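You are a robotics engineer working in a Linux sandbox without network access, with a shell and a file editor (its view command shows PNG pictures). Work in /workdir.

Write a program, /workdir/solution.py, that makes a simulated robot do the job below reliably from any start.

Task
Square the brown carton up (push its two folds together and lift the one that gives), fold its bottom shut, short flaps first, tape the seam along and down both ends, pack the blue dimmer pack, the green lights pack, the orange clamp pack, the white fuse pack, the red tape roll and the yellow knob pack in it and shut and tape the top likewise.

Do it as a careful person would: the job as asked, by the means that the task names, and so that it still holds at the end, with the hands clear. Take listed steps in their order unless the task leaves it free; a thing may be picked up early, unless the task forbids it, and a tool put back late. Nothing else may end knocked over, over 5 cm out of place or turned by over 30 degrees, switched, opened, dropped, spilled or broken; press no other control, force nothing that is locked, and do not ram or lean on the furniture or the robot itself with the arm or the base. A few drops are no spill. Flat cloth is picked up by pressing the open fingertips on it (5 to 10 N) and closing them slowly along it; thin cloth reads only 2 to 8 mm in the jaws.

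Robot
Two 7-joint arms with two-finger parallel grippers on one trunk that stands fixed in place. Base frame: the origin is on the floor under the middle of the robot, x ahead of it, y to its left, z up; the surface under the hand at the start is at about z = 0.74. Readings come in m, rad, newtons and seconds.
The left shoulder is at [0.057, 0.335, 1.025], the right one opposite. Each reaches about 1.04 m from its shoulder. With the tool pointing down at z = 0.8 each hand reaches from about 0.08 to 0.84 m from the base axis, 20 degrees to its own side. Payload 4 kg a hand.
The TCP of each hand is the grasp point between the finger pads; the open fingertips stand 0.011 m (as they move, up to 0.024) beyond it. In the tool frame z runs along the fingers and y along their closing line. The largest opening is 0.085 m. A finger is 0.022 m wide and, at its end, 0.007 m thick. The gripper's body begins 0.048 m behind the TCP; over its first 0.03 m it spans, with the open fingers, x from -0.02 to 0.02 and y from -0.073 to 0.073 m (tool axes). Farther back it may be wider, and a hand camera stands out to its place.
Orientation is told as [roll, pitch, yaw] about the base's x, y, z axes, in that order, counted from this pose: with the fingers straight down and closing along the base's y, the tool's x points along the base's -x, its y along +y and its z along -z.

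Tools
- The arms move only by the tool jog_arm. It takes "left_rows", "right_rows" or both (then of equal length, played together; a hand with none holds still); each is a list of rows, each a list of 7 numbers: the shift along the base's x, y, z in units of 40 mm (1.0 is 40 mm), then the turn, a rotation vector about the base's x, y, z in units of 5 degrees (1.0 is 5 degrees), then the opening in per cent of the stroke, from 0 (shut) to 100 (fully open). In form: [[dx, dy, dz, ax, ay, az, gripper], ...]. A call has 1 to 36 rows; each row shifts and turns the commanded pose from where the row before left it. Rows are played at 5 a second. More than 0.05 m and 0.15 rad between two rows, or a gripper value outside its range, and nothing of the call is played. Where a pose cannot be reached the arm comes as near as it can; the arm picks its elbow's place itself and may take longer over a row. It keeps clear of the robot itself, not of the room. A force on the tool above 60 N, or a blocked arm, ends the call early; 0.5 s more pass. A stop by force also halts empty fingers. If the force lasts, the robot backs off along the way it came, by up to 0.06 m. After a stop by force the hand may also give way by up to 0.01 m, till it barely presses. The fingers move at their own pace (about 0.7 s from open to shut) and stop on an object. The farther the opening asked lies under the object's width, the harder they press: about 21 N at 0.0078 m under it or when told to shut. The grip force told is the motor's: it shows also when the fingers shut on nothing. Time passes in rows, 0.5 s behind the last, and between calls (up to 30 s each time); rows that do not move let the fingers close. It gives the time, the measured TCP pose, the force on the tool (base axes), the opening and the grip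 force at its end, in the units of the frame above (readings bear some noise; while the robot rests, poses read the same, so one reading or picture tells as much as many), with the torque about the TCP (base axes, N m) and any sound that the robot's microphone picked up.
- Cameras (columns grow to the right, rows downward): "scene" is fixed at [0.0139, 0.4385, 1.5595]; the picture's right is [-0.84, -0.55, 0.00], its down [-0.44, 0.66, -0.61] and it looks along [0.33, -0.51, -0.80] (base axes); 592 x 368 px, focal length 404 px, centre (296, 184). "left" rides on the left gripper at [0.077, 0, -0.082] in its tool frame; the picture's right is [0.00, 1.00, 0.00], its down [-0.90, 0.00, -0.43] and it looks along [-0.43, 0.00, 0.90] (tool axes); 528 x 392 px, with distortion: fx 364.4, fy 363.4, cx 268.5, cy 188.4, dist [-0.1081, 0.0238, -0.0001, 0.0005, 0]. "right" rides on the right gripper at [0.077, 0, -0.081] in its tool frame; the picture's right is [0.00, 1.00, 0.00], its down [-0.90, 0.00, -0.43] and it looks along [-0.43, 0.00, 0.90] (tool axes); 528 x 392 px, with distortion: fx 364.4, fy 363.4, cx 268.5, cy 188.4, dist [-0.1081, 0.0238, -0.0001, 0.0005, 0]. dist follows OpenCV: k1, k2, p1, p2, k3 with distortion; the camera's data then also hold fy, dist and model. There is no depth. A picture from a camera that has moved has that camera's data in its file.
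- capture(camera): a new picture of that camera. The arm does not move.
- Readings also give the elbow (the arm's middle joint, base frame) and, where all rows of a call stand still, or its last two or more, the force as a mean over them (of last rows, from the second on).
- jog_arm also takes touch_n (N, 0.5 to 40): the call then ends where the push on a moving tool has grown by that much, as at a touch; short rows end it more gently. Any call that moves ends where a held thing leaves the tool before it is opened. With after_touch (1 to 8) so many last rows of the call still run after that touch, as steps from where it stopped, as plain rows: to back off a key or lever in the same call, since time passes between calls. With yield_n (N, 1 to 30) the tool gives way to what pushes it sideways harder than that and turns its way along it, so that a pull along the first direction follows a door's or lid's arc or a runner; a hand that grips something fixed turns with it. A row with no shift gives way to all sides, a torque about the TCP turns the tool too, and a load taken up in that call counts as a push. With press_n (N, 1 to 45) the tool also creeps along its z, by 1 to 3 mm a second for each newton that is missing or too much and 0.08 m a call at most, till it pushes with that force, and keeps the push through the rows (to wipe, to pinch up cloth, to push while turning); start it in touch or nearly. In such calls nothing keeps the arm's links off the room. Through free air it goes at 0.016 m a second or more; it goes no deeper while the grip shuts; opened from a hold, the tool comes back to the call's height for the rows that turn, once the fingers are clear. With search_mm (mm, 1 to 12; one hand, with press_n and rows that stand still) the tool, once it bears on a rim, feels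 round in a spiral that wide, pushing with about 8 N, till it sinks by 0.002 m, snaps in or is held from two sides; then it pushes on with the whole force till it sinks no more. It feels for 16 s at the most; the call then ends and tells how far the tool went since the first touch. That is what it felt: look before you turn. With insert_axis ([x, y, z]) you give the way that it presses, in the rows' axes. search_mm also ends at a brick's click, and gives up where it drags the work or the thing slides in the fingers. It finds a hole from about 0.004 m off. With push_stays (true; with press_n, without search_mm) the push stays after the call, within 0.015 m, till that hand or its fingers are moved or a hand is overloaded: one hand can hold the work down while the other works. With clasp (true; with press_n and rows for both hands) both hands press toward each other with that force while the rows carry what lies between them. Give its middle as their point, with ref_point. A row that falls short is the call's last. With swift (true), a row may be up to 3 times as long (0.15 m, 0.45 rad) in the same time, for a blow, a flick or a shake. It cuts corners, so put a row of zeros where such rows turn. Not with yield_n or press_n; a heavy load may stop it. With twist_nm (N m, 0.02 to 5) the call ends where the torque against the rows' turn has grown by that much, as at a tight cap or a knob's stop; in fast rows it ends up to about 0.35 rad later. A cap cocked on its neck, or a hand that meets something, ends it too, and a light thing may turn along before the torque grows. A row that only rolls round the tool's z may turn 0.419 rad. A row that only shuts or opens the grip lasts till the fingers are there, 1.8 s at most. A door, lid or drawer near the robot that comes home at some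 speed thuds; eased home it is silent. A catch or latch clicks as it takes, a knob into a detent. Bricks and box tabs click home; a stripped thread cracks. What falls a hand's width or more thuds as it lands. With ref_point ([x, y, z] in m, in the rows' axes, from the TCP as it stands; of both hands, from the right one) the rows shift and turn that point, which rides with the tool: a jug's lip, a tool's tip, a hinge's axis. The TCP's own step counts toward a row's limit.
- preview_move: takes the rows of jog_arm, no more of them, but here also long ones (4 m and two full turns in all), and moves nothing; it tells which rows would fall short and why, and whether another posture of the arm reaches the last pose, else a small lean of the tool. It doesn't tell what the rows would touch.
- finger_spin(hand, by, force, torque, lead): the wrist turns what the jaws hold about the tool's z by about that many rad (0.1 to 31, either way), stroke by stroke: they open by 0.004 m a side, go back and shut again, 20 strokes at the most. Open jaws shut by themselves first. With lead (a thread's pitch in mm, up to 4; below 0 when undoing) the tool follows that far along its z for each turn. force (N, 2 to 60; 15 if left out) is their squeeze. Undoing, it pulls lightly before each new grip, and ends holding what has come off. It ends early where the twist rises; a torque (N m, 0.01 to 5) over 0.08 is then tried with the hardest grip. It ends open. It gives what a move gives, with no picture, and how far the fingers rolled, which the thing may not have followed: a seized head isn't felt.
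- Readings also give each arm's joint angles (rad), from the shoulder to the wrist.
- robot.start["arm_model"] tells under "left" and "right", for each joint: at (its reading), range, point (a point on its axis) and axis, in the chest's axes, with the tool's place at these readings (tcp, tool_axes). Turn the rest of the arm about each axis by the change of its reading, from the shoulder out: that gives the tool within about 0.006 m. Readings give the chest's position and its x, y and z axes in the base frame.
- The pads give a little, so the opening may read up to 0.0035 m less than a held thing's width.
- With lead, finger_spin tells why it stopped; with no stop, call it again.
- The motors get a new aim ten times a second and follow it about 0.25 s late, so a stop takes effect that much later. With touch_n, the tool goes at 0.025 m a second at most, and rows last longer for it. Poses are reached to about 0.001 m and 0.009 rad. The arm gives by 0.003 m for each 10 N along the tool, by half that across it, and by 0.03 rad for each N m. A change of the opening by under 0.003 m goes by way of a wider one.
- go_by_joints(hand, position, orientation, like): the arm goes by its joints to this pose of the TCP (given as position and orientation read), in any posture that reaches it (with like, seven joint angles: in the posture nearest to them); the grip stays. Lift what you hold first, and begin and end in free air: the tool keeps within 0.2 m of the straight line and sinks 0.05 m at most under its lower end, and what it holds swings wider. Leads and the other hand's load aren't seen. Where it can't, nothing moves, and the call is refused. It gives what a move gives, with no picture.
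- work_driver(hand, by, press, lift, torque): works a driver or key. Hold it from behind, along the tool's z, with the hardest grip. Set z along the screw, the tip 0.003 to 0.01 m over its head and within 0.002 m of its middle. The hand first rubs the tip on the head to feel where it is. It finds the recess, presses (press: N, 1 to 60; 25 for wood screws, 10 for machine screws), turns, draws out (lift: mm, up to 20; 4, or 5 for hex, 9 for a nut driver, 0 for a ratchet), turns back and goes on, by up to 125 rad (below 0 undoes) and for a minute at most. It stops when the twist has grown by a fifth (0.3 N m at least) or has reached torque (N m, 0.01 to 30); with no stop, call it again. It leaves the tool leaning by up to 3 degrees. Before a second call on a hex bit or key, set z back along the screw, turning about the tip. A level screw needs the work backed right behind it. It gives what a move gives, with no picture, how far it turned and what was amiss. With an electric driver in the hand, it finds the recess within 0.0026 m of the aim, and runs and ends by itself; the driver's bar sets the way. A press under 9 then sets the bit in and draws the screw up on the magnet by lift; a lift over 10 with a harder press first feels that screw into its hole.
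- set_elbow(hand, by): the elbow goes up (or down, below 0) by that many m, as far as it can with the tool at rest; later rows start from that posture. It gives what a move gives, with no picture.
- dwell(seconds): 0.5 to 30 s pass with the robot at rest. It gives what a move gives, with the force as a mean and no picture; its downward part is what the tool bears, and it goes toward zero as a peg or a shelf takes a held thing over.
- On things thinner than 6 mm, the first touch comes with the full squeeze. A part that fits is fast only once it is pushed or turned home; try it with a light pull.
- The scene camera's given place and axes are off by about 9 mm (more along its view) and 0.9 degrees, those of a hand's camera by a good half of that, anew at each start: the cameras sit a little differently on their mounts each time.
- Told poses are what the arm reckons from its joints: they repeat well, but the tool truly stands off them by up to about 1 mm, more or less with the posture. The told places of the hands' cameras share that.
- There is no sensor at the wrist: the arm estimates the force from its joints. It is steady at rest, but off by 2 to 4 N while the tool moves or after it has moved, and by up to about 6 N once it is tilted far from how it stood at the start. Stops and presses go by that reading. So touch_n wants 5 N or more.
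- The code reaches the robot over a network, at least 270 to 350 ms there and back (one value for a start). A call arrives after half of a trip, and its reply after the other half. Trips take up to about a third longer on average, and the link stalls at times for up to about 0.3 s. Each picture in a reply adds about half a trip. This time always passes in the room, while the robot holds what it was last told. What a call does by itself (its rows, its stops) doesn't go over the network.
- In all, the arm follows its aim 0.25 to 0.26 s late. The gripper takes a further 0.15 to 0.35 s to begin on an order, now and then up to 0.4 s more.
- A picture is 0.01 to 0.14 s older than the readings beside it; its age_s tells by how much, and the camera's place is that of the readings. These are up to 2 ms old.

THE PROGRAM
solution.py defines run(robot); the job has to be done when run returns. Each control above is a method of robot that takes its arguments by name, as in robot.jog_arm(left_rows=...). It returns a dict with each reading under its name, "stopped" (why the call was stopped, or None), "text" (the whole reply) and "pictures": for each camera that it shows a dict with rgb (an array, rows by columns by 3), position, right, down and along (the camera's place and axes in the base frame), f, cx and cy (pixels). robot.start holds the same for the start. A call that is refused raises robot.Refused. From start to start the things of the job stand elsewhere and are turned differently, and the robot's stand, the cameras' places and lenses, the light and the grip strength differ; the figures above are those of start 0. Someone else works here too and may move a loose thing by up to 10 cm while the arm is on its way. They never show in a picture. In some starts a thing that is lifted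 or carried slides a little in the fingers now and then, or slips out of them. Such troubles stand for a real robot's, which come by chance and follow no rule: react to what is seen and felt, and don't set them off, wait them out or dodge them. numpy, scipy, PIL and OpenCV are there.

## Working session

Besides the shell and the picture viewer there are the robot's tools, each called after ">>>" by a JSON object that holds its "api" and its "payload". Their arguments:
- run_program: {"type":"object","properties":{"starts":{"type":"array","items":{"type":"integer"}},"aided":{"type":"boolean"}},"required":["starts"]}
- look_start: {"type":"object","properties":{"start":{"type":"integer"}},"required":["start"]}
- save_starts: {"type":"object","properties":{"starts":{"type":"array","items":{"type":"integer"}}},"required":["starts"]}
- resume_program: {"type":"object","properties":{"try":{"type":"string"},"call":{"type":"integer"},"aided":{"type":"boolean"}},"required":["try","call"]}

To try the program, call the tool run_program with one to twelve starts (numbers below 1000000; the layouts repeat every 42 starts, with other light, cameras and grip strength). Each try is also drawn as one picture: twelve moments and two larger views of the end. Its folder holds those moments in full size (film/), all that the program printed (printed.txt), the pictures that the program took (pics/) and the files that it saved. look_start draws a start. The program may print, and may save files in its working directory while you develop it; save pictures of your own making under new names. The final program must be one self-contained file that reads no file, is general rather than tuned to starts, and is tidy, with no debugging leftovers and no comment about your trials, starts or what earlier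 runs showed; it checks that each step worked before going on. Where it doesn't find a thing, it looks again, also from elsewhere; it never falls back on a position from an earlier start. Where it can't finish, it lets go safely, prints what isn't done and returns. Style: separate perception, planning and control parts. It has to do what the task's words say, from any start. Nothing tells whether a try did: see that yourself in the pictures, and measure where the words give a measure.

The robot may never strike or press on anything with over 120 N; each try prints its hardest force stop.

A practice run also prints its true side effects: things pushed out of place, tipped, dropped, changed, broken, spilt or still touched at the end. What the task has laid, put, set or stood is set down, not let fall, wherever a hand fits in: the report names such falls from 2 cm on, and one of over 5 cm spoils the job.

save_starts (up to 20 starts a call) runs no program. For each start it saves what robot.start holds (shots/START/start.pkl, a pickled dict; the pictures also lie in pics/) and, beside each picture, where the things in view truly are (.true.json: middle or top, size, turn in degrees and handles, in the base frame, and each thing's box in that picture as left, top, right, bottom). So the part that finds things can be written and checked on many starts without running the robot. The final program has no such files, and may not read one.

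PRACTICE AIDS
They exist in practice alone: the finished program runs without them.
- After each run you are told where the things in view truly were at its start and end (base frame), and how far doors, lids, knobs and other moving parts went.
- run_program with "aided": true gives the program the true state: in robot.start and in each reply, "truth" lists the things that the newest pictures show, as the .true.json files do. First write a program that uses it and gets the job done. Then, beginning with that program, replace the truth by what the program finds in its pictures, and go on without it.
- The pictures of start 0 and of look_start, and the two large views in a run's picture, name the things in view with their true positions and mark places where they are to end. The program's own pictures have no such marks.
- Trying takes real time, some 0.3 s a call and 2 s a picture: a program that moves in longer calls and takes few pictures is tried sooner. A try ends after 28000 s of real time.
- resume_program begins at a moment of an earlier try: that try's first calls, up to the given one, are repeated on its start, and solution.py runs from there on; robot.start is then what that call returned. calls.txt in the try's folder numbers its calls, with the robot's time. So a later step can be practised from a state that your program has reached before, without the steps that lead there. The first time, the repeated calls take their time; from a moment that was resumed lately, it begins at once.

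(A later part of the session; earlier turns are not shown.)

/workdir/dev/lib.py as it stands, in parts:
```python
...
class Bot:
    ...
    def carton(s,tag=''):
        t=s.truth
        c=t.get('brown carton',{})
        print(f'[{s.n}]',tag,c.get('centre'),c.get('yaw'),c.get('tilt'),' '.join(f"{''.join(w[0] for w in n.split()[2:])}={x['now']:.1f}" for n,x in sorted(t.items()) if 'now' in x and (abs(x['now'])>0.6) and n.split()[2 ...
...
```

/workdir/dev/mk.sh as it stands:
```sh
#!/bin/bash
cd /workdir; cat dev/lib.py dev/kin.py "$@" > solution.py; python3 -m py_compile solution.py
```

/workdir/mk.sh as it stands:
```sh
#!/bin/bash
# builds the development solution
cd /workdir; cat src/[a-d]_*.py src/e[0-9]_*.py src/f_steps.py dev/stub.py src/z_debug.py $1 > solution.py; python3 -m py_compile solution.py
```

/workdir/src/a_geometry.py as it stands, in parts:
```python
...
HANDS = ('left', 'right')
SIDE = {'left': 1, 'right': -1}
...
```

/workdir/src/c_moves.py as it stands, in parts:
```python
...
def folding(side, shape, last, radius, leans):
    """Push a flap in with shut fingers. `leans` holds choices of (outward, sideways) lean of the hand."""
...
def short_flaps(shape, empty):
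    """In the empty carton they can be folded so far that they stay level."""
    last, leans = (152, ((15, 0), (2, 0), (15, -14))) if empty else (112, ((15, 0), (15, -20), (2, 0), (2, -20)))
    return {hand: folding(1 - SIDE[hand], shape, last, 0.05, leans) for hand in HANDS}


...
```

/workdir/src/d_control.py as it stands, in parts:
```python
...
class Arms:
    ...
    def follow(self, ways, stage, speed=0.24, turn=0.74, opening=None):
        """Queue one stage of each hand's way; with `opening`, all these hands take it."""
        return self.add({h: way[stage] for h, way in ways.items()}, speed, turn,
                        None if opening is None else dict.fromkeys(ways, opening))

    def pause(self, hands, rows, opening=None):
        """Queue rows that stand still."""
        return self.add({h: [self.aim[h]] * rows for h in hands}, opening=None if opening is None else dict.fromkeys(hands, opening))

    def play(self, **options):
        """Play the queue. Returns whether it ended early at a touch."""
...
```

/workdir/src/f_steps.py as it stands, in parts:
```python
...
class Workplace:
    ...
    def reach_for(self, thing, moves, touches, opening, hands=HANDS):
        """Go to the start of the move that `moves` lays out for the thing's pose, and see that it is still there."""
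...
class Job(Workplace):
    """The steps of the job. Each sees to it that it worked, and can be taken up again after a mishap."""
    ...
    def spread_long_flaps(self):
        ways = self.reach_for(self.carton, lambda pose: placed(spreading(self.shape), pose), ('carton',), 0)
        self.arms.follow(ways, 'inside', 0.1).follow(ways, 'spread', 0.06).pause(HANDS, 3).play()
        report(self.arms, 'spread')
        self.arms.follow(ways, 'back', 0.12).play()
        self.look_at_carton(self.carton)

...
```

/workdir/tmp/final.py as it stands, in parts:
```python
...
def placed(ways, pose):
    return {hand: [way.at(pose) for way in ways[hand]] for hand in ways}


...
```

```bash
cd /workdir && cat src/c_moves.py
```

```text
# ---------------------------------------------------------------- planning: the moves
# A move is a dict of the ways in which each hand can do its part, mostly in the frame of the thing worked on.
# The flat carton's frame lies on the table under the middle of its lower long wall, y toward the left fold.
# The squared carton's frame is in its middle, x along the seam, z toward the end that is being worked on.
# The tape gun's frame is in its roller, x toward the nose, y toward the roll.

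CLASP_OPENING = 0.06
STRADDLE_OPENING = 0.07
HOLD_OPENING = 0.04
GUN_OPENING = 0.055
TURNING_STYLES = ((1, 33, 60), (1, 33, 72), (1, 47, 60), (1, 47, 72), (1, 60, 72), (-1, 60, 33), (-1, 60, 47), (-1, 60, 60))

GUN_SWIVEL = 21.7                                                                       # of the gun in the fingers
GUN_PICK = frame((-0.188, 0.0335, 0), ry(-14) @ rz(180) @ DOWN)                         # the hand on the lying gun
GUN_GRIP = frame((-0.195, 0.0335, -0.0045), ry(-16 - GUN_SWIVEL) @ rz(180) @ DOWN)      # its handle's end against the palm
GUN_NOSE = vec(0.012, 0, -GUN_HALF)
GUN_BALLS = np.array([(0, 0, 0, 0.028), (-0.05, 0.025, 0, 0.035), (-0.105, 0.058, 0, 0.06), (-0.16, 0.035, 0, 0.03),
                      (-0.24, 0.0335, 0, 0.02), (-0.285, 0.0335, 0, 0.027)])
GUN_LOAD = np.column_stack([apply(inverse(GUN_GRIP), GUN_BALLS[:, :3]), GUN_BALLS[:, 3]])


def sighting(point, distance, R):
    """The hand's pose at which a point lies `distance` from its camera, amid what the fingers leave clear of the picture."""
    return with_point(point, R @ DOWN, (0.077 - distance * sin(16), 0, distance * cos(16) - 0.082))


def surveying(point, yaw, pitch):
    return [Way(abs(more) / 40, view=sighting(point, distance, rz(yaw) @ ry(pitch + more)))
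            for distance, more in ((0.43, 0), (0.41, 12), (0.45, -12))]


def viewing(hand, point, distance, yaw, side=None):
    """Look at a point from above, or from `side`; best with the picture's rows along the bearing `yaw`."""
    tilts = (0, 15, 30) if side is None else (50, 35)
    side = unit(vec(0.06 - point[0], 0.335 * SIDE[hand] - point[1], 0)) if side is None else side
    return {hand: [Way(cost + abs(tilt - tilts[0]) / 60,
                       view=sighting(point, distance + more, about(np.cross(EZ, side), tilt) @ rz(yaw + turn) @ ry(10)))
                   for turn, cost, more in ((-90, 0, 0), (90, 0, 0), (0, 0.3, 0.03), (180, 0.3, 0.03)) for tilt in tilts]}


def parking(hand, work):
    """Hold the hand high on its own side, well away from the place of work."""
    spots = [vec(x, y * SIDE[hand], 1.12) for x, y in ((0.4, 0.36), (0.36, 0.46), (0.32, 0.56), (0.28, 0.66))]
    return {hand: [Way(abs(turn) / 400 + 0.1 * i + 8 * max(0, 0.42 - norm((spot - work)[:2])), park=frame(spot, rz(turn) @ DOWN))
                   for i, spot in enumerate(spots) for turn in (0, -90, 90, 180)]}


def dragging(start, goal):
    """Slide the flat carton over the table under the open fingertips of both hands; failing that, of one."""
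    def way(y, turn, lean, cost):
        def tips(z):
            return with_point((0, y, z), rz(turn) @ ry(-lean) @ DOWN, (-FINGER * np.sign(lean), 0, tip_depth(STROKE)))

        return Way(cost + lean / 100, hover=start @ tips(0.12), above=start @ tips(0.025), press=start @ tips(0.004),
                   drag=course @ tips(0.004), clear=goal @ tips(0.1))

    course = [blend(start, goal, share) for share in np.linspace(0, 1, 4)]
    return [{hand: [way(y, turn * SIDE[hand], lean, cost) for turn, lean in ((0, 0), (0, 20), (-50, 20), (-90, 20))] for hand, y in spots.items()}
            for cost, spots in ((0, {'left': 0.04, 'right': -0.18}), (12, {'right': -0.07}), (12, {'left': -0.07}))]


def squaring(higher=0.0):
    """Push the folds together till the right one rises, lead it up and then past upright, as card springs back."""
    def left(y, lean):
        return with_point((0, y, 2 * FINGER * sin(lean)), rx(-lean) @ rz(-90) @ DOWN, (-FINGER, 0, tip_depth(CLASP_OPENING)))

    def right(y, z, lean, finger, yaw):
        side = finger * (STROKE / 2 + 0.001 * (finger + 1)) * cos(yaw)
        return with_point((0, y, z), rx(lean) @ rz(yaw) @ DOWN, (0, side, tip_depth(STROKE)))

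    def inward(a):
        return np.interp(a, (8, 20, 45), (0.025, 0.008, 0.002)), 0.11 * (1 - cos(a))

    def backing(a):
        return left(LENGTH / 2 - sum(inward(a)), np.interp(a, (20, 50, 90), (9, 13, 26)))

    def lifting(a, yaw):
        press, slide = inward(a)
        rise = WIDTH * sin(a) + np.interp(a, (8, 20, 90), (0.0087 + higher, 0.0024, -0.001))
        return right(-LENGTH / 2 - slide + press - WIDTH * cos(a), rise, 25, -1, yaw)

    def leaning(a, lean, yaw):
        return right(-LENGTH / 2 - 0.115 + STROKE - WIDTH * cos(a), 0.0035 + 0.137 * sin(a), lean, 1, yaw)

    opening, rising, over = (4, 8, 12, 16, 20), (30, 45, 60, 75, 90), np.linspace(99, 137, 5)
    near, up = left(LENGTH / 2 + 0.007, 9), backing(90)
    away = shifted(up, (0, 0.16, 0.24))
    ways = {'left': [Way(hover=raised(near, 0.12), above=raised(near, 0.02), down=near, push=backing(0),
                         open=[backing(a) for a in opening], rise=[backing(a) for a in rising], level=[up] * 2,
                         leave=[shifted(up, (0, 0.03, 0)), away], over=[away] * 5, back=[away] * 3)], 'right': []}
    for yaw in (0, 180):
        near, up = right(-LENGTH / 2 - WIDTH - 0.010, 0.0087 + higher, 25, -1, yaw), leaning(90, 0, yaw)
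        ways['right'].append(Way(
            hover=raised(near, 0.12), above=raised(near, 0.02), down=near, push=lifting(0, yaw),
            open=[lifting(a, yaw) for a in opening], rise=[lifting(a, yaw) for a in rising],
            level=[leaning(90, 25, yaw), up], leave=[up] * 2, over=[leaning(a, 0, yaw) for a in over],
            back=[leaning(115, 0, yaw), up, raised(up, 0.08)]))
    return ways


def wall_grip(normal, lean, slant, side, point):
    """Both fingertips on a wall; the hand stands `slant` degrees off it, toward `lean`, and may rock past 90."""
    R = axes_from(-(normal * sin(slant) + lean * cos(slant)), side * (normal * cos(slant) - lean * sin(slant)))
    edge = np.sign(cos(slant))
    return with_point(point + lean * FINGER * edge, R, (-FINGER * side * edge, 0, tip_depth(CLASP_OPENING)))


def clasping(course, goal, axis, half, middle, styles):
    """Clasp the carton by the two walls that face along `axis` and lead it through `course`.

    A style is the direction that the hand leans to, the side of its camera and its slant at each pose.
    """
    ways = {hand: [] for hand in HANDS}
    for hand, (lean, side, slants) in itertools.product(HANDS, styles):
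        normal, slants = axis * SIDE[hand], np.broadcast_to(slants, len(course))
        grips = [pose @ wall_grip(normal, lean, slant, side, middle + normal * (half - 0.006)) for pose, slant in zip(course, slants)]
        near, part = (shifted(grips[i], course[i][:3, :3] @ normal * 0.028) for i in (0, -1))
        ways[hand].append(Way(goal=goal, hover=raised(near, 0.1), near=near, clasp=grips[0], course=grips[1:-1],
                              land=grips[-1], part=part, clear=raised(part, 0.1)))
    return ways


def skimming(poses, corners, lifts):
    """The poses with the carton's lowest corner so far over the table."""
    return [raised(pose, TABLE_Z + lift - apply(pose, corners)[:, 2].min())
            for pose, lift in zip(poses, np.broadcast_to(lifts, len(poses)))]


def standing_up(start, goal):
    poses = skimming([blend(start, goal, share) for share in np.linspace(0, 1, 10)], TUBE.corners, 0.015)
    leans = [EZ * sin(a) - EY * cos(a) for a in (20, 40, 60, 80)]
    styles = [(lean, side, slant) for lean in leans for side, slant in ((1, 33), (1, 47), (-1, 66))]
    return clasping([start] + poses + [goal], goal, EX, END, vec(0, 0, 0), styles)


def turning_over(start, middle):
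    """Bring the carton to the pose `middle`, and turn it there end over end."""
    poses = [blend(start, middle, share) for share in np.linspace(0, 1, 4)]
    poses += [middle @ frame(R=ry(a)) for a in np.linspace(0, 180, 13)[1:]]
    shares = np.r_[np.zeros(5), np.linspace(0, 1, 13)[1:], 1]
    lifts = np.interp(shares[1:-1], (0, 0.3, 0.8, 1), (0.015, 0.05, 0.06, 0.03))
    course = [start] + skimming(poses, BOTTOM_TAPED.corners, lifts) + skimming(poses[-1:], BOTTOM_TAPED.corners, 0)
    styles = [(EZ, side, np.interp(shares, (0, 0.3, 0.7, 1), (first, 80, 100, 180 - last)))
              for side, first, last in TURNING_STYLES]
    return clasping(course, course[-1] @ frame(R=ry(180)), EY, WIDTH / 2 + CARD, EZ * -0.028, styles)


def reaching_sides():
    """The first part of turning the carton over."""
    return {hand: [Way(hover=way['hover'], near=way['near']) for way in ways]
            for hand, ways in turning_over(np.eye(4), np.eye(4)).items()}


def swinging(start, goal, lift):
    """Pinch a long flap and swing the carton round by it; one move for each hand."""
    course = [raised(blend(start, goal, share), lift) for share in np.linspace(0, 1, 5)]
    grips = [frame((0, side * (WIDTH + CARD) / 2, RIM + 0.05), ry(pitch) @ rz(turn) @ DOWN)
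             for side, turn, pitch in itertools.product((-1, 1), (0, 180), (0, -25, 25))]
    back = frame((0, 0, -0.07))
    return [{hand: [Way(hover=start @ grip @ back, pinch=start @ grip, lift=course[0] @ grip, course=course[1:] @ grip,
                        land=goal @ grip, clear=goal @ grip @ back) for grip in grips]} for hand in ('right', 'left')]


def hinge_of(side):
    """For the carton's sides in the order +x, +y, -x, -y: the outward direction, and the middle of the upper flap's crease."""
    outward = rz(90 * side) @ EX
    return outward, outward * vec(LENGTH + CARD, WIDTH + CARD, 0) / 2 + EZ * (RIM if side % 2 else RIM - CARD)


def leaning_out(outward, lean, aside):
    return about(outward, aside) @ axes_from(-(EZ * cos(lean) + outward * sin(lean)), outward)


def folding(side, shape, last, radius, leans):
    """Push a flap in with shut fingers. `leans` holds choices of (outward, sideways) lean of the hand."""
    def tip(angle, lean, aside):
        run, face = EZ * cos(angle) - outward * sin(angle), outward * cos(angle) + EZ * sin(angle)
        R = leaning_out(outward, np.interp(angle, (110, 135), (lean, min(lean, 9))), aside)
        point = hinge + run * np.interp(angle, (0, 90), (0.05, radius)) + face * (CARD / 2 + FINGER * abs(face @ R[:, 0]))
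        if side % 2 == 0:
            point[1] += 0.05 * R[1, 2]      # keeps the knuckles midway between the long flaps
        return with_point(point, R, (0, 0, tip_depth(0)))

    (outward, hinge), first = hinge_of(side), min(shape[1 + side], 0)
    return [Way(abs(lean[1]) / (100 if side % 2 else 40) + 0.4 * (lean[0] < 10), hover=shifted(tip(first, *lean), outward * 0.025 + EZ * 0.04),
                beside=shifted(tip(first, *lean), outward * 0.025), start=[tip(0, *lean), tip(24, *lean)],
                fold=[tip(a, *lean) for a in np.linspace(24, last, 8)[1:]],
                back=[tip(a, *lean) for a in np.linspace(last, 40, 5)[1:]] + [shifted(tip(40, *lean), outward * 0.04 + EZ * 0.06)])
            for lean in leans]


def short_flaps(shape, empty):
    """In the empty carton they can be folded so far that they stay level."""
    last, leans = (152, ((15, 0), (2, 0), (15, -14))) if empty else (112, ((15, 0), (15, -20), (2, 0), (2, -20)))
    return {hand: folding(1 - SIDE[hand], shape, last, 0.05, leans) for hand in HANDS}


def long_leans(hand):
    return (30, 0), (45, 0), (30, -20 * SIDE[hand]), (30, 20 * SIDE[hand])


def long_flaps(shape, hands=HANDS):
    return {hand: folding(2 - SIDE[hand], shape, 97, 0.04, long_leans(hand)) for hand in hands}


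def spreading(shape):
    """Bend both long flaps a little outward from inside, so that the short ones pass between them."""
    def ways(side, leans):
        def finger(angle, lean, aside):
            edge = hinge + (FLAP + CARD / 2) * (EZ * cos(angle) - outward * sin(angle))
            return with_point(edge - outward * CARD / 2, leaning_out(outward, lean, aside), (FINGER, 0, tip_depth(0) - 0.02))

        (outward, hinge), first = hinge_of(side), max(shape[1 + side], 0) + 12
        return [Way(abs(lean[1]) / 100, hover=raised(finger(first, *lean), 0.06), inside=finger(first, *lean),
                    spread=[finger(0, *lean), finger(-22, *lean)], back=[finger(5, *lean), raised(finger(5, *lean), 0.05)]) for lean in leans]

    return {hand: ways(2 - SIDE[hand], long_leans(hand)) for hand in HANDS}


def pressing(spot, depth, opening, turns, height=0.09):
    """The left hand's fingertips come down on a spot of the carton's top, with any of the turns given."""
    return {'left': [Way(cost, **{stage: with_point((*spot, TOP + z), R @ DOWN, (0, 0, tip_depth(opening)))
                                  for stage, z in (('hover', height), ('press', -depth))}) for R, cost in turns]}


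def keeping_short_flaps():
    return pressing((0, 0.028), 0.009, STROKE, [(rx(-3) @ rz(-90), 0), (rx(-10) @ rz(-90), 0.3)])


def straddling():
    """Hold both long flaps down, a finger on each."""
    turns = [(rz(yaw) @ ry(-lean), abs(yaw) / 150) for yaw, lean in ((0, 8), (0, 15), (-25, 8), (-25, 15), (-40, 22))]
    return pressing((-0.047, 0), 0.007, STRADDLE_OPENING, turns, 0.07)


def steadying():
    """Hold the carton down behind the gun."""
    turns = [(rz(yaw) @ rx(-lean) @ rz(-90), yaw / 150 + abs(lean - 30) / 50) for yaw in (0, 30) for lean in (30, 45)]
    return pressing((0.045, 0.02), 0.007, HOLD_OPENING, turns, 0.05)


def taping():
    """Roll up the far end, along the seam and down the near end, and tilt the blade into the tape."""
    def at(*marks):
        return [frame((x, 0, TOP + z), ry(pitch) @ rx(90)) @ GUN_GRIP for x, z, pitch in marks]

    out, on = END + ROLLER, ROLLER - 0.004
    middle = Way(along=at((0.03, on, 86), (0, on, 74), (-0.03, on - 0.002, 62), (-0.06, on - 0.004, 50), (-0.09, on - 0.006, 38)))
    near = Way(corner=at((-0.09, on - 0.006, 38), (0.002 - END, on, 37), (-out, on + 0.003, 37), (-out - 0.009, 0.002, 37),
                         (-out - 0.008, -0.014, 37)),
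               press=at((0.008 - out, -0.014, 37)), leg=at((0.008 - out, -0.046, 37)),
               cut=at((0.008 - out, -0.046, 55), (0.008 - out, -0.046, 61)),
               leave=at((-out - 0.012, -0.044, 58), (-out - 0.025, -0.036, 66), (-out - 0.03, -0.01, 70)))
    return {'right': [Way(then=(middle, near), hover=at((out + 0.015, 0.08, 68)),
                          beside=at((out + 0.018, 0.03, 74), (out + 0.018, -0.015, 86), (out + 0.015, -0.048, 86)),
                          press=at((out - 0.014, -0.048, 86)), leg=at((out - 0.014, -0.01, 86)),
                          corner=at((out - 0.005, 0.004, 86), (END + 0.003, ROLLER, 86), (END - 0.006, on + 0.003, 86), (END - 0.016, on, 86)),
                          along=at((0.03, on, 86)))]}


def starting_tape():
    """The left hand holds the flaps down while the right one begins to tape."""
    move = taping()
    rest = len(move['right'][0].path) - 1
    return {'left': [Way(way.cost, hover=way['hover'], press=[way['press'][0]] * rest) for way in straddling()['left']], **move}


def tilted_gun(grip, angle):
    """The hand's pose when it keeps its pitch while the gun, held by `grip`, turns about its nose on the table."""
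    return frame(GUN_NOSE + ry(angle) @ (place(grip) - GUN_NOSE), GUN_PICK[:3, :3])


def taking_gun():
    """Lift the handle with a light grip, so that the gun swivels till the handle's end rests against the palm."""
    swivel = [tilted_gun(GUN_PICK, a) for a in np.linspace(0, GUN_SWIVEL, 5)[1:]]
    return {'right': [Way(hover=raised(GUN_PICK, 0.12), above=raised(GUN_PICK, 0.03), grip=GUN_PICK, swivel=swivel,
                          lift=raised(swivel[-1], 0.13))]}


def setting_down(lower):
    """Set a held thing down through these poses of the hand."""
    return Way(hover=raised(lower[0], 0.1), above=raised(lower[0], 0.01), lower=lower, clear=raised(lower[-1], 0.12))


def laying_gun():
    return setting_down([tilted_gun(GUN_GRIP, a) for a in np.linspace(GUN_SWIVEL, 0.6, 5)])


def good_grip(good):
    """The hand on a good, across its width; it leans so that it keeps clear of the carton's end."""
    _, width, height = good.size
    pitch = np.interp(abs(good.along), (0.02, 0.021, 0.045, 0.062), (-12, 12, 12, 20))
    grip = with_point((0, 0, height / 2 - min(0.022, height - 0.006)), ry(pitch) @ rz(180) @ DOWN,
                      (FINGER * np.sign(pitch), 0, tip_depth(width)))
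    grip[0, 3] = 0.012 * sin(pitch)
    return grip


def putting(good, box, along):
    """Set a held good on a place in the carton: the ways, for either hand."""
    facings = (0, 180) if abs(along) < 0.02 else (0,) if along < 0 else (180,)
    puts = [box @ good.slot(along) @ frame((0, 0, 0.001), rz(facing)) @ good_grip(good) for facing in facings]
    overs = [raised(put, place(box)[2] + RIM + FLAP + 0.06 - place(put)[2]) for put in puts]
    return [Way(over=over, put=put, clear=over) for put, over in zip(puts, overs)]


def packing(good, pose, box):
    """The same, beginning with taking the good."""
    ways = []
    for way, turn in itertools.product(putting(good, box, good.along), range(0, 360, 90 if good.size[0] == good.size[1] else 180)):
        pick, over = pose @ frame(R=rz(turn)) @ good_grip(good), way['over'][0]
        up = blend(pick, over, 0.15)
        up[2, 3] = over[2, 3]
        ways.append(Way(hover=raised(pick, 0.1), above=raised(pick, 0.03), grip=pick, lift=raised(pick, 0.07), up=up, **way.stages))
    return ways


def fetching(good, pose, home):
    """Bring a fallen good back to its own place; the hand turns it flat on the way."""
    ways, back = [], frame((0, 0, -0.04))
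    for turn, angle, facing in itertools.product(range(0, 360, 90), range(-180, 180, 15), (0, 180)):
        width, lean = good.size[(1 + turn // 90) % 2], wrap(angle, 180)
        tips, tilt = (0, 0, tip_depth(width)), max(0, abs(lean) - 45)       # by `tilt` it settles when it is let go
        pick = pose @ with_point((0, 0, 0), rz(turn) @ ry(angle) @ DOWN, tips)
        put = home @ with_point((0, 0, 0.001 + 0.03 * sin(tilt)), rz(turn + facing) @ ry(np.clip(lean, -45, 45)) @ DOWN, tips)
        if pick[2, 2] < -0.55 and abs(pick[2, 1]) < 0.6 and tilt < 20:
            ways.append(Way(8 * width + 2 * abs(pick[2, 1]) + pick[2, 2] + 1 + abs(lean) / 100,
                            hover=raised(pick @ back, 0.06), above=pick @ back, grip=pick,
                            up=[raised(pick, 0.06), raised(blend(pick, put, 0.1), 0.22)], over=[raised(put, 0.22), raised(put, 0.03)],
                            put=put, clear=[put @ back, raised(put @ back, 0.06)]))
    return ways
```

```bash
cd /workdir && cat src/d_control.py src/z_debug.py dev/stub.py
```

```text
# ---------------------------------------------------------------- control

class Arms:
    """The two arms: queues rows for them, plays the rows and keeps the latest readings."""

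    ROW_TIME = 0.2
    ROWS_A_CALL = 36

    def __init__(self, robot, planner):
        self.robot, self.planner, self.read = robot, planner, robot.start
        self.aim = {h: self.pose(h) for h in HANDS}         # where the queued rows end
        self.opening = {h: STROKE for h in HANDS}
        self.load = {h: NO_LOAD for h in HANDS}
        self.holding = {}                                   # for each hand that holds something: its width
        self.last_held = frame()                            # where a hand was when it last ceased to hold something
        self.queue, self.heard = [], []

    def call(self, name, **arguments):
        reply = getattr(self.robot, name)(**arguments)
        for sounds in re.findall(r'heard: (.*)', reply['text']):
            self.heard += sounds.split(', ')
        if 'left_position' in reply:
            self.read = reply
        return reply

    def check_hold(self):
        for hand, width in list(self.holding.items()):
            if abs(self.width(hand) - width) > min(0.007, 0.6 * width):
                self.forget_queue()
                self.let_go(hand)
                raise Lost(f'the {hand} hand has lost its hold')

    def forget_queue(self):
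        self.queue, self.aim = [], {h: self.pose(h) for h in HANDS}

    def let_go(self, hand):
        if self.holding.pop(hand, None):
            self.last_held = self.pose(hand)
        self.load[hand] = NO_LOAD

    def pose(self, hand):
        turn = Rotation.from_euler('xyz', self.read[hand + '_orientation']).as_matrix()
        return frame(self.read[hand + '_position'], turn @ DOWN)

    def joints(self, hand):
        return np.array(self.read[hand + '_joint angles'])

    def force(self, hand):
        return np.array(self.read[hand + '_ft_force'])

    def width(self, hand):
        return self.read[hand + '_width']

    def squeeze(self, axis):
        """How hard the hands push toward each other along an axis that points to the left one."""
        return (self.force('left') - self.force('right')) @ axis / 2

    def lag(self, hand, point):
        """How far a point of the tool frame is held back from its aim."""
        return apply(self.aim[hand], point) - apply(self.pose(hand), point)

    def picture(self, camera):
        return self.call('capture', camera=camera)['pictures'][camera]

    def add(self, paths, speed=0.24, turn=0.74, opening=None):
        """Queue a path (or one pose) for each of the hands named, to be played together."""
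        self.opening.update(opening or {})
        paths = {h: np.reshape(path, (-1, 4, 4)) for h, path in paths.items()}
        for i in range(max(map(len, paths.values()))):
            goal = {h: path[min(i, len(path) - 1)] for h, path in paths.items()}
            n = max(pieces(self.aim[h], goal[h], speed * self.ROW_TIME, turn * self.ROW_TIME) for h in goal)
            for j in range(n):
                poses = {h: blend(self.aim[h], goal[h], (j + 1) / n) for h in goal}
                self.queue.append((dict(self.aim) if j == 0 else {**self.queue[-1][0], **self.queue[-1][1]},
                                   poses, dict(self.opening)))
            self.aim.update(goal)
        return self

    def follow(self, ways, stage, speed=0.24, turn=0.74, opening=None):
        """Queue one stage of each hand's way; with `opening`, all these hands take it."""
        return self.add({h: way[stage] for h, way in ways.items()}, speed, turn,
                        None if opening is None else dict.fromkeys(ways, opening))

    def pause(self, hands, rows, opening=None):
        """Queue rows that stand still."""
        return self.add({h: [self.aim[h]] * rows for h in hands}, opening=None if opening is None else dict.fromkeys(hands, opening))

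    def play(self, **options):
        """Play the queue. Returns whether it ended early at a touch."""
        queue, self.queue = self.queue, []
        while queue:
            part, queue = queue[:self.ROWS_A_CALL], queue[self.ROWS_A_CALL:]
            hands = [h for h in HANDS if any(h in poses for _, poses, _ in part)]
            rows = {h + '_rows': [self.row(before[h], poses.get(h, before[h]), opening[h])
                                  for before, poses, opening in part] for h in hands}
            stop = self.call('jog_arm', **rows, **options)['stopped']
            self.check_hold()
            if not stop:
                continue
            goal, row = dict(self.aim), re.search(r'row (\d+)', stop)
            self.aim = {h: self.pose(h) for h in HANDS}
            if 'touch_n' in options and 'as much as was asked' in stop:
                return True
            if 'left the tool' not in stop or not row:
                raise Trouble('an arm was stopped: ' + stop)
            left_over = part[int(row.group(1)) - 1:] + queue        # a pushing hand came free: go on
            before, poses, opening = left_over[0]
            self.add({**before, **poses}, opening=opening)
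            queue, self.queue = self.queue + left_over[1:], []
            self.aim, self.opening = goal, dict(left_over[-1][2])
        return False

    @staticmethod
    def row(before, after, opening):
        step, turn = (place(after) - place(before)) / 0.04, np.degrees(turn_between(before, after)) / 5
        return [*map(float, step), *map(float, turn), float(np.clip(100 * opening / STROKE, 0, 100))]

    def move(self, paths, speed=0.24, turn=0.74, opening=None, **options):
        return self.add(paths, speed, turn, opening).play(**options)

    def swing(self, hand, postures):
        """Go straight through joint space to each of the postures. Returns whether the robot let it."""
        self.play()
        for goal in postures:
            start = self.joints(hand)
            steps = np.linspace(start, goal, int(np.abs(goal - start).max() / 1.1) + 2)
            for before, q in zip(steps, steps[1:]):
                if not (self.go_to(hand, q) or self.go_to(hand, (before + q) / 2) and self.go_to(hand, q)):
                    return False
        return True

    def go_to(self, hand, q):
        p, R, _, _ = self.planner.chains[hand].forward(q[None])
        angles = Rotation.from_matrix(R[0] @ DOWN).as_euler('xyz')
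        try:
            stop = self.call('go_by_joints', hand=hand, position=p[0].tolist(), orientation=angles.tolist(), like=q.tolist())['stopped']
        except self.robot.Refused:
            return False
        self.aim[hand] = self.pose(hand)
        self.check_hold()
        if stop:
            raise Trouble('an arm was stopped: ' + stop)
        return True

    def set_elbow_for(self, hand, way, touches):
        """With the tool at rest, put the elbow where it is best for a way that goes on from here."""
        self.play()
        _, rise, _ = self.planner.rate_sequel(hand, self.joints(hand)[None], way, self.load[hand], touches)
        if abs(rise[0]) > 0.003:
            self.call('set_elbow', hand=hand, by=float(rise[0]))

    def grasp(self, hand, width, opening=0):
        """Shut the fingers on something that is `width` wide."""
        self.pause([hand], 1, opening).play()
        self.holding[hand] = width
        self.check_hold()

    def release(self, hand, opening):
        self.play()
        self.let_go(hand)
        self.pause([hand], 1, opening).play()

    def draw_back(self):
        """Give up what was planned, and take the hands off the work: backward first, then up."""
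        self.forget_queue()
        backs = {h: self.aim[h] @ frame((0, 0, -0.04)) for h in HANDS if place(self.aim[h])[2] < TABLE_Z + 0.3}
        if backs:
            self.move({h: [back, raised(back, 0.08)] for h, back in backs.items()}, 0.1)

    def approach(self, moves, touches=(), opening=None):
        """Choose among moves, and among their ways, and go to the start. Returns each hand's way, or None."""
        self.play()
        cost, order = BARRED, None
        for move in moves if isinstance(moves, list) else [moves]:
            cost, order = min((cost, order), self.planner.choose(self, move, touches), key=lambda pair: pair[0])
            if cost < GOOD * len(move):
                break
        if order is None:
            return None
        plans = dict(order)
        if opening is not None:
            self.opening.update({h: opening[h] if isinstance(opening, dict) else opening for h in plans})
        if len(order) == 2 and not any(plan.postures for plan in plans.values()) and \
                ball_gap(plans['left'].lead_balls[:, None], plans['right'].lead_balls).min() > 0.04:
            self.add({h: refine([self.aim[h]] + plan.lead, step=0.047, turn=0.146)[0][1:] for h, plan in order})
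        else:
            for hand, plan in order:
                if plan.lead:
                    self.add({hand: plan.lead})
                if plan.postures:
                    if not self.swing(hand, plan.postures):
                        return None
                    self.add({hand: plan.way.path[0]})
        self.play()
        self.aim.update({h: self.pose(h) for h in plans})
        return {h: plan.way for h, plan in order}

# ---------------------------------------------------------------- debugging (not in the final program)
import sys, traceback, pickle, time, os
np.set_printoptions(precision=4, suppress=True, linewidth=170)
TRUTH = {}; T0 = time.time()
class Spy:
    def __init__(s, robot):
        s.r = robot; s.n = 0; s.known = set(); s.mock = type(robot).__name__ == 'Mock'; s.start = dict(robot.start); s.Refused = robot.Refused; s.last = s.start
        if 'arm_model' not in s.start:
            s.start['arm_model'] = pickle.load(open('/workdir/shots/19/start.pkl', 'rb'))['arm_model']
        s.note(robot.start)
    def note(s, r):
        for t in r.get('truth') or []: TRUTH[t['name']] = dict(t, at=s.n)
    def __getattr__(s, name):
        def f(**k):
            try: r = getattr(s.r, name)(**k)
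            except s.Refused as e:
                s.n += 1; say('REFUSED', name, e, {a: np.round(b, 2) for a, b in k.items() if a in ('like', 'position')}, np.round(s.last[k.get('hand', 'left') + '_joint angles'], 2)); raise
            s.n += 1; s.note(r)
            if 'left_position' in r:
                s.last = r
                if not s.mock:
                    with open('log.txt', 'a') as fh: fh.write(repr((s.n, name, k, {a: b for a, b in r.items() if a not in ('text', 'pictures', 'truth')})) + '\n')
                extra = [l for l in r['text'].split('\n') if not l.startswith(('t:', 'left_', 'right_', 'chest', 'left joints', 'right joints', 'hardest', 'stops so', 'heard: rip', 'right hand out of reach, approached as far as the arm can: row 1'))]
                if (extra or r['stopped']) and not (len(extra) == 1 and 'left the tool' in extra[0] and k.get('left_rows', [[0]])[0][-1] in (0, 100)): print(f'  [{s.n}] TEXT', [e[:150] for e in extra] or r['stopped'])
            return r
        return f
SPY = None
def say(*a): print(f"[{SPY.n} {SPY.last['t']:.0f}s]", *a)
def flaps(): return ' '.join(f"{''.join(w[0] for w in n.split()[2:])}={x['now']:.0f}" for n, x in sorted(TRUTH.items()) if n.startswith('brown') and 'now' in x and abs(x['now']) > 2.5 and n.split()[2:] not in (['back', 'wall'], ['right', 'wall']))
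def report(arms, tag=''):
    if SPY.mock: return
    def state(h):
        e = (place(arms.pose(h)) - place(arms.aim[h])) * 1000
        return f"{h[0].upper()} F{arms.force(h).round(0)} e{e.round(0)} w{arms.width(h)*1000:.1f}"
    say(tag, state('left'), state('right'))
def save(i, job):
    if SPY.mock: return
    arms = job.arms; arms.play()
    pickle.dump(dict(n=SPY.n, step=i, aim=arms.aim, opening=arms.opening, load=arms.load, room=job.room.__dict__, truth=TRUTH, poses=job.poses, carton=state_name(job.carton), 
                     flaws={h: tuple(f) for h, f in job.flaws.items()}, shape=job.shape, holding=arms.holding, disorder=job.disorder, spot=job.spot), open(f'ck_{i}.pkl', 'wb'))
def load(job):
    def when(f): return float([l for l in open(os.path.dirname(f) + '/calls.txt') if l.split()[0] == str(pickle.load(open(f, 'rb'))['n'])][0].split()[1])
    f = min(open('/workdir/resume.txt').read().split(), key=lambda f: abs(when(f) - SPY.start['t'])); print(f, SPY.start['t'])
    d = pickle.load(open(f, 'rb')); arms = job.arms
    SPY.n = d['n']; arms.aim, arms.opening, arms.load = d['aim'], d['opening'], d['load']
    job.room.__dict__.update(d['room']); job.poses = d['poses']; job.carton = globals()[d['carton']]; job.flaws, job.shape, arms.holding = {h: Flaws(*d['flaws'][h]) if 'flaws' in d else Flaws(d['mounts'][h], (0.2, 0.11)) for h in HANDS}, d['shape'], d['holding']
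    job.disorder = d.get('disorder', False); job.spot = d.get('spot', job.poses.get('carton'))
    if os.path.exists('/workdir/hook.txt'): exec(open('/workdir/hook.txt').read())
    for k, v in d['truth'].items(): TRUTH.setdefault(k, v)
    return d['step']
def main(robot):
    job = Job(robot); JOB.append(job); first = load(job) if robot.start['t'] > 1 else 0
    last = int(open('/workdir/last.txt').read()) if os.path.exists('/workdir/last.txt') else 99
    for i, (name, step) in list(enumerate(job.steps()))[first:last + 1]:
        save(i, job); say('STEP', i, name, 'call', SPY.n, 'cpu %.0f real %.0f' % (time.process_time(), time.time() - T0))
        try: job.do(name, step)
        except Trouble as e:
            if not os.path.exists('/workdir/cheat.txt'): raise
            say('SKIPPED', e); job.give_up(); job.loan = None
    say('DONE')
def run(robot):
    global SPY
    out = sys.stdout
    if type(robot).__name__ != 'Mock': sys.stdout = open('out.txt', 'w', buffering=1)
    SPY = Spy(robot)
    try: main(SPY)
    except Exception: say('FAILED', traceback.format_exc()[-700:] if not isinstance(sys.exc_info()[1], Trouble) else (sys.exc_info()[1], [f.name for f in traceback.extract_tb(sys.exc_info()[2])][2:]))
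    sys.stdout = out
_check = Arms.check_hold
Arms.check_hold = lambda self: None if SPY.mock else _check(self)
def why(pl, hand, path, load, touches):
    ch = pl.chains[hand]; path, = refine(path)
    span = norm([apply(M, (0, 0, -0.3095)) - ch.shoulder for M in path], axis=1)
    s = f'{hand} span {span.min():.2f}-{span.max():.2f}'
    q = ch.postures(path[0])
    if not len(q): return s + ' no posture'
    c, miss = ch.track(q, path); cost, b = pl.rate(hand, c, load, touches); cost += BARRED * (miss > LOST); i = cost.argmin(); b = b[i]
    hg = pl.room.gap(b[:, HAND], touches); mg = np.minimum(c[i] - ch.limits[:, 0], ch.limits[:, 1] - c[i])
    return s + ' cost %.1f arm %.3f hand %.3f@%s own %.3f margin %.2f@%s jump %.2f miss %.3f n %d/%d' % (cost[i], pl.room.gap(b[:, 2:ARM.stop]).min(), hg.min(), tuple(map(int, np.unravel_index(hg.argmin(), hg.shape))), ball_gap(b[:, :len(UPPER_ARM)], b[:, HAND]).min(), mg.min(), tuple(map(int, np.unravel_index(mg.argmin(), mg.shape))), np.abs(np.diff(c[i], axis=0)).max() if len(path) > 1 else 0, miss[i], (cost < 100).sum(), len(path))
_choose = Planner.choose
def _spy_choose(self, arms, ways, touches):
    t = time.time(); best = _choose(self, arms, ways, touches)
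    caller = [f.name for f in traceback.extract_stack() if f.name not in ('approach', '_spy_choose', 'reach_for', '<lambda>')][-2:]
    if best[0] > float(os.environ.get('SHOW', 2.5)) * len(ways) and not (best[1] is None and caller[-1] in ('take', 'check_tape', 'look_at')): say('  plan', *caller, '%.1fs' % (time.time() - t), 'cost %.1f' % best[0], [(h[0], '%.1f' % p.cost, [w is p.way for w in ways[h]].index(True), len(p.lead), len(p.postures)) for h, p in best[1] or ()])
    for h, p in best[1] or ():
        if os.environ.get('CARRY') and len(arms.load[h]):
            c = p.lead_balls[:, -4, :3] - (self.room.front_x, self.room.wall_y, TABLE_Z)
            say('  CARRY', caller[0], len(p.lead), len(p.postures), 'min x %.2f max x %.2f min y %.2f max z %.2f len %.2f' % (c[:, 0].min(), c[:, 0].max(), c[:, 1].min(), c[:, 2].max(), norm(np.diff(c, axis=0), axis=1).sum()), c[0].round(2), c[-1].round(2))
    if best[1] is None and os.environ.get('WHY'):
        for h in ways:
            for i, w in enumerate(ways[h][:30]): print('     ', i, why(self, h, w.path, arms.load[h], touches))
    return best
Planner.choose = _spy_choose
_rate = Planner.rate
def _spy_rate(self, hand, course, load, touches=None):
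    cost, b = _rate(self, hand, course, load, touches)
    if os.environ.get('LEAD') and touches is None:
        ch = self.chains[hand]; i = cost.argmin(); hg = self.room.gap(b[i][:, HAND]); ag = self.room.gap(b[i][:, 2:ARM.stop]); own = ball_gap(b[i][:, :len(UPPER_ARM)], b[i][:, HAND])
        print('      lead', hand, len(course), 'cost %.1f arm %.3f@%s hand %.3f@%s own %.3f@%d margin %.2f jump %.2f' % (cost[i], ag.min(), np.unravel_index(ag.argmin(), ag.shape)[0], hg.min(), tuple(map(int, np.unravel_index(hg.argmin(), hg.shape))), own.min(), own.argmin(), ch.margin(course[i]).min(), np.abs(np.diff(course[i], axis=0)).max()))
    return cost, b
Planner.rate = _spy_rate
_easiest = Job.easiest
def _spy_easiest(self, thing, spots, costs, count=1):
    t = time.time(); best = _easiest(self, thing, spots, costs, count); p = best[0]
    say('  spot', traceback.extract_stack()[-2].name, '%.1fs' % (time.time() - t), place(p)[:2].round(3), '%.0f' % yaw_of(p), '%.1f' % self.clearance(thing, p), np.round(list(costs(p)), 1))
    return best
Job.easiest = _spy_easiest


# ---- truth-based stand-in for the perception
def shear_of(T):
    W = [t for n, t in T.items() if n in ('brown carton left wall', 'brown carton right wall', 'brown carton back wall')]
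    if not W: return 2
    t = max(W, key=lambda t: t['at']); return 180 - t['now'] if 'back' in t['name'] else t['now']
def true_pose(thing, near, T=None):
    T = T or TRUTH
    if thing.name == 'carton':
        parts = {n[13:]: t for n, t in T.items() if n.startswith('brown carton') and n.endswith('flap')}
        if not parts: c = T['brown carton']; return frame((*c['centre'][:2], TABLE_Z), rz(c['yaw'] + 90))
        newest = max(t['at'] for t in parts.values()); parts = {n: t for n, t in parts.items() if t['at'] >= newest - (2 if thing is not FLAT or near is not None else 99)}
        lw = shear_of(T); P, Y = [], []
        for n, t in parts.items():
            wall, end = n.split()[:2]; a, p = vec(*t['axis']), vec(*t['pivot']); e = 1 if end == 'top' else -1
            if thing in (FLAT, LYING):
                if p[2] > 0.76 and thing is FLAT: return None
                if thing is LYING and wall in ('left', 'right'): continue
                y = a * e * (1 if wall in ('back', 'left') else -1); yaw = atan2(y[1], y[0]) - 90
                ly = {'front': 0, 'back': -0.14 * cos(lw), 'left': 0.0305, 'right': -0.17}[wall]
                P.append(p - rz(yaw) @ vec(e * (RIM - CARD * (wall in ('left', 'right'))), ly, 0)); Y.append(yaw)
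            else:
                if abs(a[2]) > 0.1: return None
                inward = np.cross(a, EZ * np.sign(p[2] - TABLE_Z + thing.low[2])); long = wall in ('front', 'back')
                along = a * 0; s = cos(lw) * 0.07
                P.append(p + unit(inward) * (0.0718 * sin(lw) if long else 0.1018))
                if long: Y.append(yaw_of(near) + wrap(atan2(a[1], a[0]) - yaw_of(near), 180))
        if not Y: return None
        p, yaw = np.mean(P, 0), np.mean(Y)
        if thing is FLAT: return frame((*p[:2], TABLE_Z), rz(yaw))
        if thing is LYING: return frame((*p[:2], TABLE_Z), rz(yaw)) @ frame((0, -0.07 * cos(lw), WIDTH / 2 + CARD), rz(90) @ rx(-90)) if lw > 60 else None
        pv = {n.split()[0]: vec(*t['pivot']) for n, t in parts.items()}
        for a, b in (('left', 'right'), ('front', 'back')):
            if a in pv and b in pv: p = (pv[a] + pv[b]) / 2
        return frame((*p[:2], TABLE_Z - thing.low[2]), rz(yaw))
    if thing is GUN:
        g = T['blue tape gun']; return frame(g['centre'], rz(g['yaw'])) @ frame((0.1415, -0.0505, 0))
    if thing is LEAFLET: L = T['carton leaflet']; return frame((*L['centre'][:2], TABLE_Z), rz(L['yaw'] + 90)) @ frame((-0.097, 0, 0))
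    t = T[thing.name]
    if thing is GOODS_BOARD: return frame((*t['centre'][:2], TABLE_Z), rz(t['yaw'] + 90))
    return frame(t['centre'], rz(t['yaw']))
def truth_name(thing): return {'carton': 'brown carton', 'tape gun': 'blue tape gun', 'leaflet': 'carton leaflet'}.get(thing.name, thing.name)
def state_name(thing): return [k for k, v in globals().items() if v is thing and k.isupper()][0] if thing not in GOODS else thing.name
class Eyes: pass
def error(thing, pose, T):
    per = 90 if thing.name.startswith('yellow') else 360 if thing in (FLAT, GUN) else 180
    R = pose[:3, :3] @ T[:3, :3].T
    return np.r_[(place(pose) - place(T)) * 1000, 0 if 'red' in thing.name else wrap(atan2(R[1, 0], R[0, 0]), per)].round(1)
def log_look(kind, views, **k):
    with open('looks.pkl', 'ab') as f: pickle.dump(dict(kind=kind, views=[v.tag for v in views], reads=[v.read for v in views], n=SPY.n, truth=dict(TRUTH), fresh=True, read=views[-1].read, **k), f)
def truth_for(thing, near, views):
    name = truth_name(thing)
    at = max([t['at'] for n, t in TRUTH.items() if n.startswith(name) and (n.endswith('flap') or name != 'brown carton')], default=-1)
    return true_pose(thing, near) if at >= views[0].tag[0] else None
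_locate, _moved_by, _mount_error, _front, _end = locate, moved_by, mount_error, table_front, table_end
LAST_FIT = []
_likely = likely
def likely(thing, fit, *a): LAST_FIT[:] = [fit]; return _likely(thing, fit, *a)
def locate(thing, views, near, reach, turn):
    if SPY.mock:
        if thing.name in SPY.known: return Fit(near, usual_shape(thing), 1, 1, 1)
        SPY.known.add(thing.name)
        return Fit(true_pose(thing, None) if truth_name(thing) in TRUTH else near, usual_shape(thing), 1, 1, 1)
    t = time.time(); out = _locate(thing, views, near, reach, turn); fit = out or LAST_FIT[0]; T = truth_for(thing, fit.pose, views)
    log_look('find', views, thing=state_name(thing), near=near, reach=reach, turn=turn, fit=tuple(fit))
    say('find' if out else 'NOT FOUND', state_name(thing)[:13], views[-1].tag[1][0], place(fit.pose)[:2].round(3), '%.0f' % yaw_of(fit.pose), 'off %.0f' % (1000 * distance_of(thing, fit.pose, near)),
        'e%.2f c%.2f s%.2f' % fit[2:], *([fit.shape.round().astype(int)] if len(fit.shape) else []), *(() if T is None else ('err', error(thing, fit.pose, T))),
        flaps() if thing.name == 'carton' and TRUTH and os.environ.get('FLAPS') else '')
    return out
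def moved_by(thing, views, pose, shape):
    if SPY.mock: return 0
    out = _moved_by(thing, views, pose, shape); fit = LAST_FIT[0]; T = truth_for(thing, pose, views)
    log_look('is_at', views, thing=state_name(thing), near=pose, shape=shape, fit=tuple(fit))
    if out > (0.009 if isinstance(thing, Carton) else 0.004) or T is not None and norm(error(thing, pose, T)) > 7: say('moved', state_name(thing)[:13], '%.0f' % (1000 * out), 'e%.2f c%.2f s%.2f' % fit[2:], *(() if T is None else ('true', error(thing, pose, T))))
    return out
_lies_at = lies_at
def lies_at(good, view, pose):
    if SPY.mock: return True
    log_look('packed', [view], thing=good.name, near=pose @ inverse(good.slot(good.along))); t = TRUTH.get(good.name); out = _lies_at(good, view, pose)
    say('packed' if out else 'NOT PACKED', good.name, *((((apply(inverse(pose), t['centre']) * 1000).round(0), '%.0f' % wrap(t['yaw'] - yaw_of(pose), 180), t['tilt'])) if t else ()))
    return out
def mount_error(views):
    if SPY.mock: return np.eye(4)
    log_look('calibrate', views); M = _mount_error(views); say('mount', len(views), (place(M) * 1000).round(1), np.degrees(turn_between(np.eye(4), M)).round(2)); return M
def bench_shift():
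    c = (TRUTH['carton leaflet']['centre'][:2] - vec(0.66, -0.195)) if 'carton leaflet' in TRUTH else vec(*TRUTH['goods board']['centre'][:2]) - (0.39, 0.14)
    return np.round(c / 0.05) * 0.05
def table_front(views): return 0.198 + bench_shift()[0] if SPY.mock else _front(views)
def table_end(views, front):
    if SPY.mock: return -0.744 + bench_shift()[1]
    log_look('bench', views); out = _end(views, front); say('table', round(front, 3), out and round(out, 3)); return out
_seam, _leg = seam_taped, leg_length
def seam_taped(view, box):
    if SPY.mock: return 1
    log_look('tape', [view], near=box); out = _seam(view, box); say('SEAM %.2f' % out); return out
def leg_length(view, box, end):
    if SPY.mock: return 0.05
    log_look('leg', [view], near=box, end=end); out = _leg(view, box, end); say('LEG %d %.3f' % (end, out)); return out
_run_tape = Job.run_tape
def _spy_tape(self, hold, gun):
    def true_grip():
        if SPY.mock or not TRUTH: return
        SPY.capture(camera='right'); G = self.arms.pose('right') @ inverse(GUN_GRIP); g = TRUTH['blue tape gun']; c = apply(inverse(G), g['centre']); h = apply(inverse(G), g['handles'][0])
        a = atan2(h[2] - c[2], c[0] - h[0]); m = (c + h) / 2; T = inverse(frame([m[0], 0, m[2]], ry(a)) @ frame([0.1885, 0, 0])) @ GUN_GRIP
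        say('GRIP %s %.1f' % (((place(T) - place(GUN_GRIP)) * 1000).round(), np.degrees(turn_between(GUN_GRIP, T)[1])), SPY.n - g['at'])
    true_grip(); _run_tape(self, hold, gun); true_grip()
Job.run_tape = _spy_tape
_squeeze = Arms.squeeze; _flip = itertools.cycle((0, 10))
Arms.squeeze = lambda self, axis: next(_flip) if SPY.mock else _squeeze(self, axis)
_view = Job.view
_white = white_of
def white_of(hand, views):
    if SPY.mock: return (0, 0)
    w = _white(hand, views); len(views) > 5 and say('white', w.round(2)); return w
class Blank: told = np.eye(4); hide_hull = allow_for = id
def _spy_view(self, camera):
    view = (SPY.capture(camera=camera), Blank())[1] if SPY.mock else _view(self, camera)
    view.tag, view.read = (SPY.n, camera), {a: b for a, b in SPY.last.items() if a not in ('pictures', 'truth', 'text')}
    return view
Job.view = _spy_view
_inside, _fallen = shows_inside, locate_fallen
def true_state(name, box=None):
    t = TRUTH.get(truth_name(Thing(name, (0, 0, 0), (1, 1, 1))))
    return t and ('true', np.round(t['centre'] if box is None else apply(inverse(box), t['centre']) - (0, 0, FLOOR), 3), 'yaw %.0f' % t['yaw'], 'tilt', t.get('tilt'), 'age', SPY.n - t['at'])
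def shows_inside(good, view, box):
    if SPY.mock: return False
    log_look('inside', [view], thing=good.name, near=box); out = _inside(good, view, box); say('INSIDE', good.name, out, *(true_state(good.name, box) or ()))
    t = TRUTH.get(good.name)
    return out
def locate_fallen(thing, views, spot, reach):
    if SPY.mock: return Fit(stand(*spot[:2], 0, thing), (), 1, 1, 1)
    log_look('fallen', views, thing=state_name(thing), spot=spot, reach=reach, box=JOB[0].box, carton=state_name(JOB[0].carton)); out = _fallen(thing, views, spot, reach); fit = LAST_FIT[0]
    say('FALLEN' if out else 'no fallen', state_name(thing)[:6], spot[:2].round(2), apply(fit.pose, thing.middle).round(3), '%.0f' % yaw_of(fit.pose), 'tilt %.0f' % np.degrees(np.arccos(fit.pose[2, 2])), 'e%.2f c%.2f s%.2f' % fit[2:], *(true_state(thing.name) or ()))
    return out
JOB = []
```

```bash
cd /workdir && cat > tmp/mkhook.sh <<'EOF'
#!/bin/bash
# usage: mkhook.sh HOLD BACKSPEED LAST FOLDSPEED
cd /workdir; cat tmp/peek.txt > hook.txt
cat >> hook.txt <<EOT
def sf(shape, empty):
    last, leans = ($3, ((15, 0), (2, 0), (15, -14)))
    return {hand: folding(1 - SIDE[hand], shape, last, 0.05, leans) for hand in HANDS}
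globals()['short_flaps'] = sf
def psf(self):
    arms = self.arms
    self.spread_long_flaps()
    ways = self.reach_for(self.carton, lambda pose: placed(short_flaps(self.shape, not self.carton.shut), pose), ('carton',), 0)
    arms.follow(ways, 'beside').play()
    arms.follow(ways, 'start').play(touch_n=12); peek('start')
    arms.follow(ways, 'fold', $4).pause(HANDS, $1).play(); peek('held')
    arms.follow(ways, 'back', $2).play(); peek('back')
    arms.pause(HANDS, 35).play(); peek('later')
Job.push_short_flaps = psf
EOT
EOF
chmod +x tmp/mkhook.sh; cat tmp/peek.txt; tmp/mkhook.sh 45 0.12 152 0.07; ./mk.sh
```

```text
def peek(tag):
    SPY.capture(camera='left')
    say('PEEK', tag, ' '.join(f"{''.join(w[0] for w in n.split()[2:])}={x['now']:.1f}" for n, x in sorted(TRUTH.items()) if n.startswith('brown') and 'now' in x and x['at'] >= SPY.n and 'top' not in n), error(JOB[0].carton, JOB[0].box, true_pose(JOB[0].carton, JOB[0].box))); report(JOB[0].arms)
globals()['peek'] = peek
```

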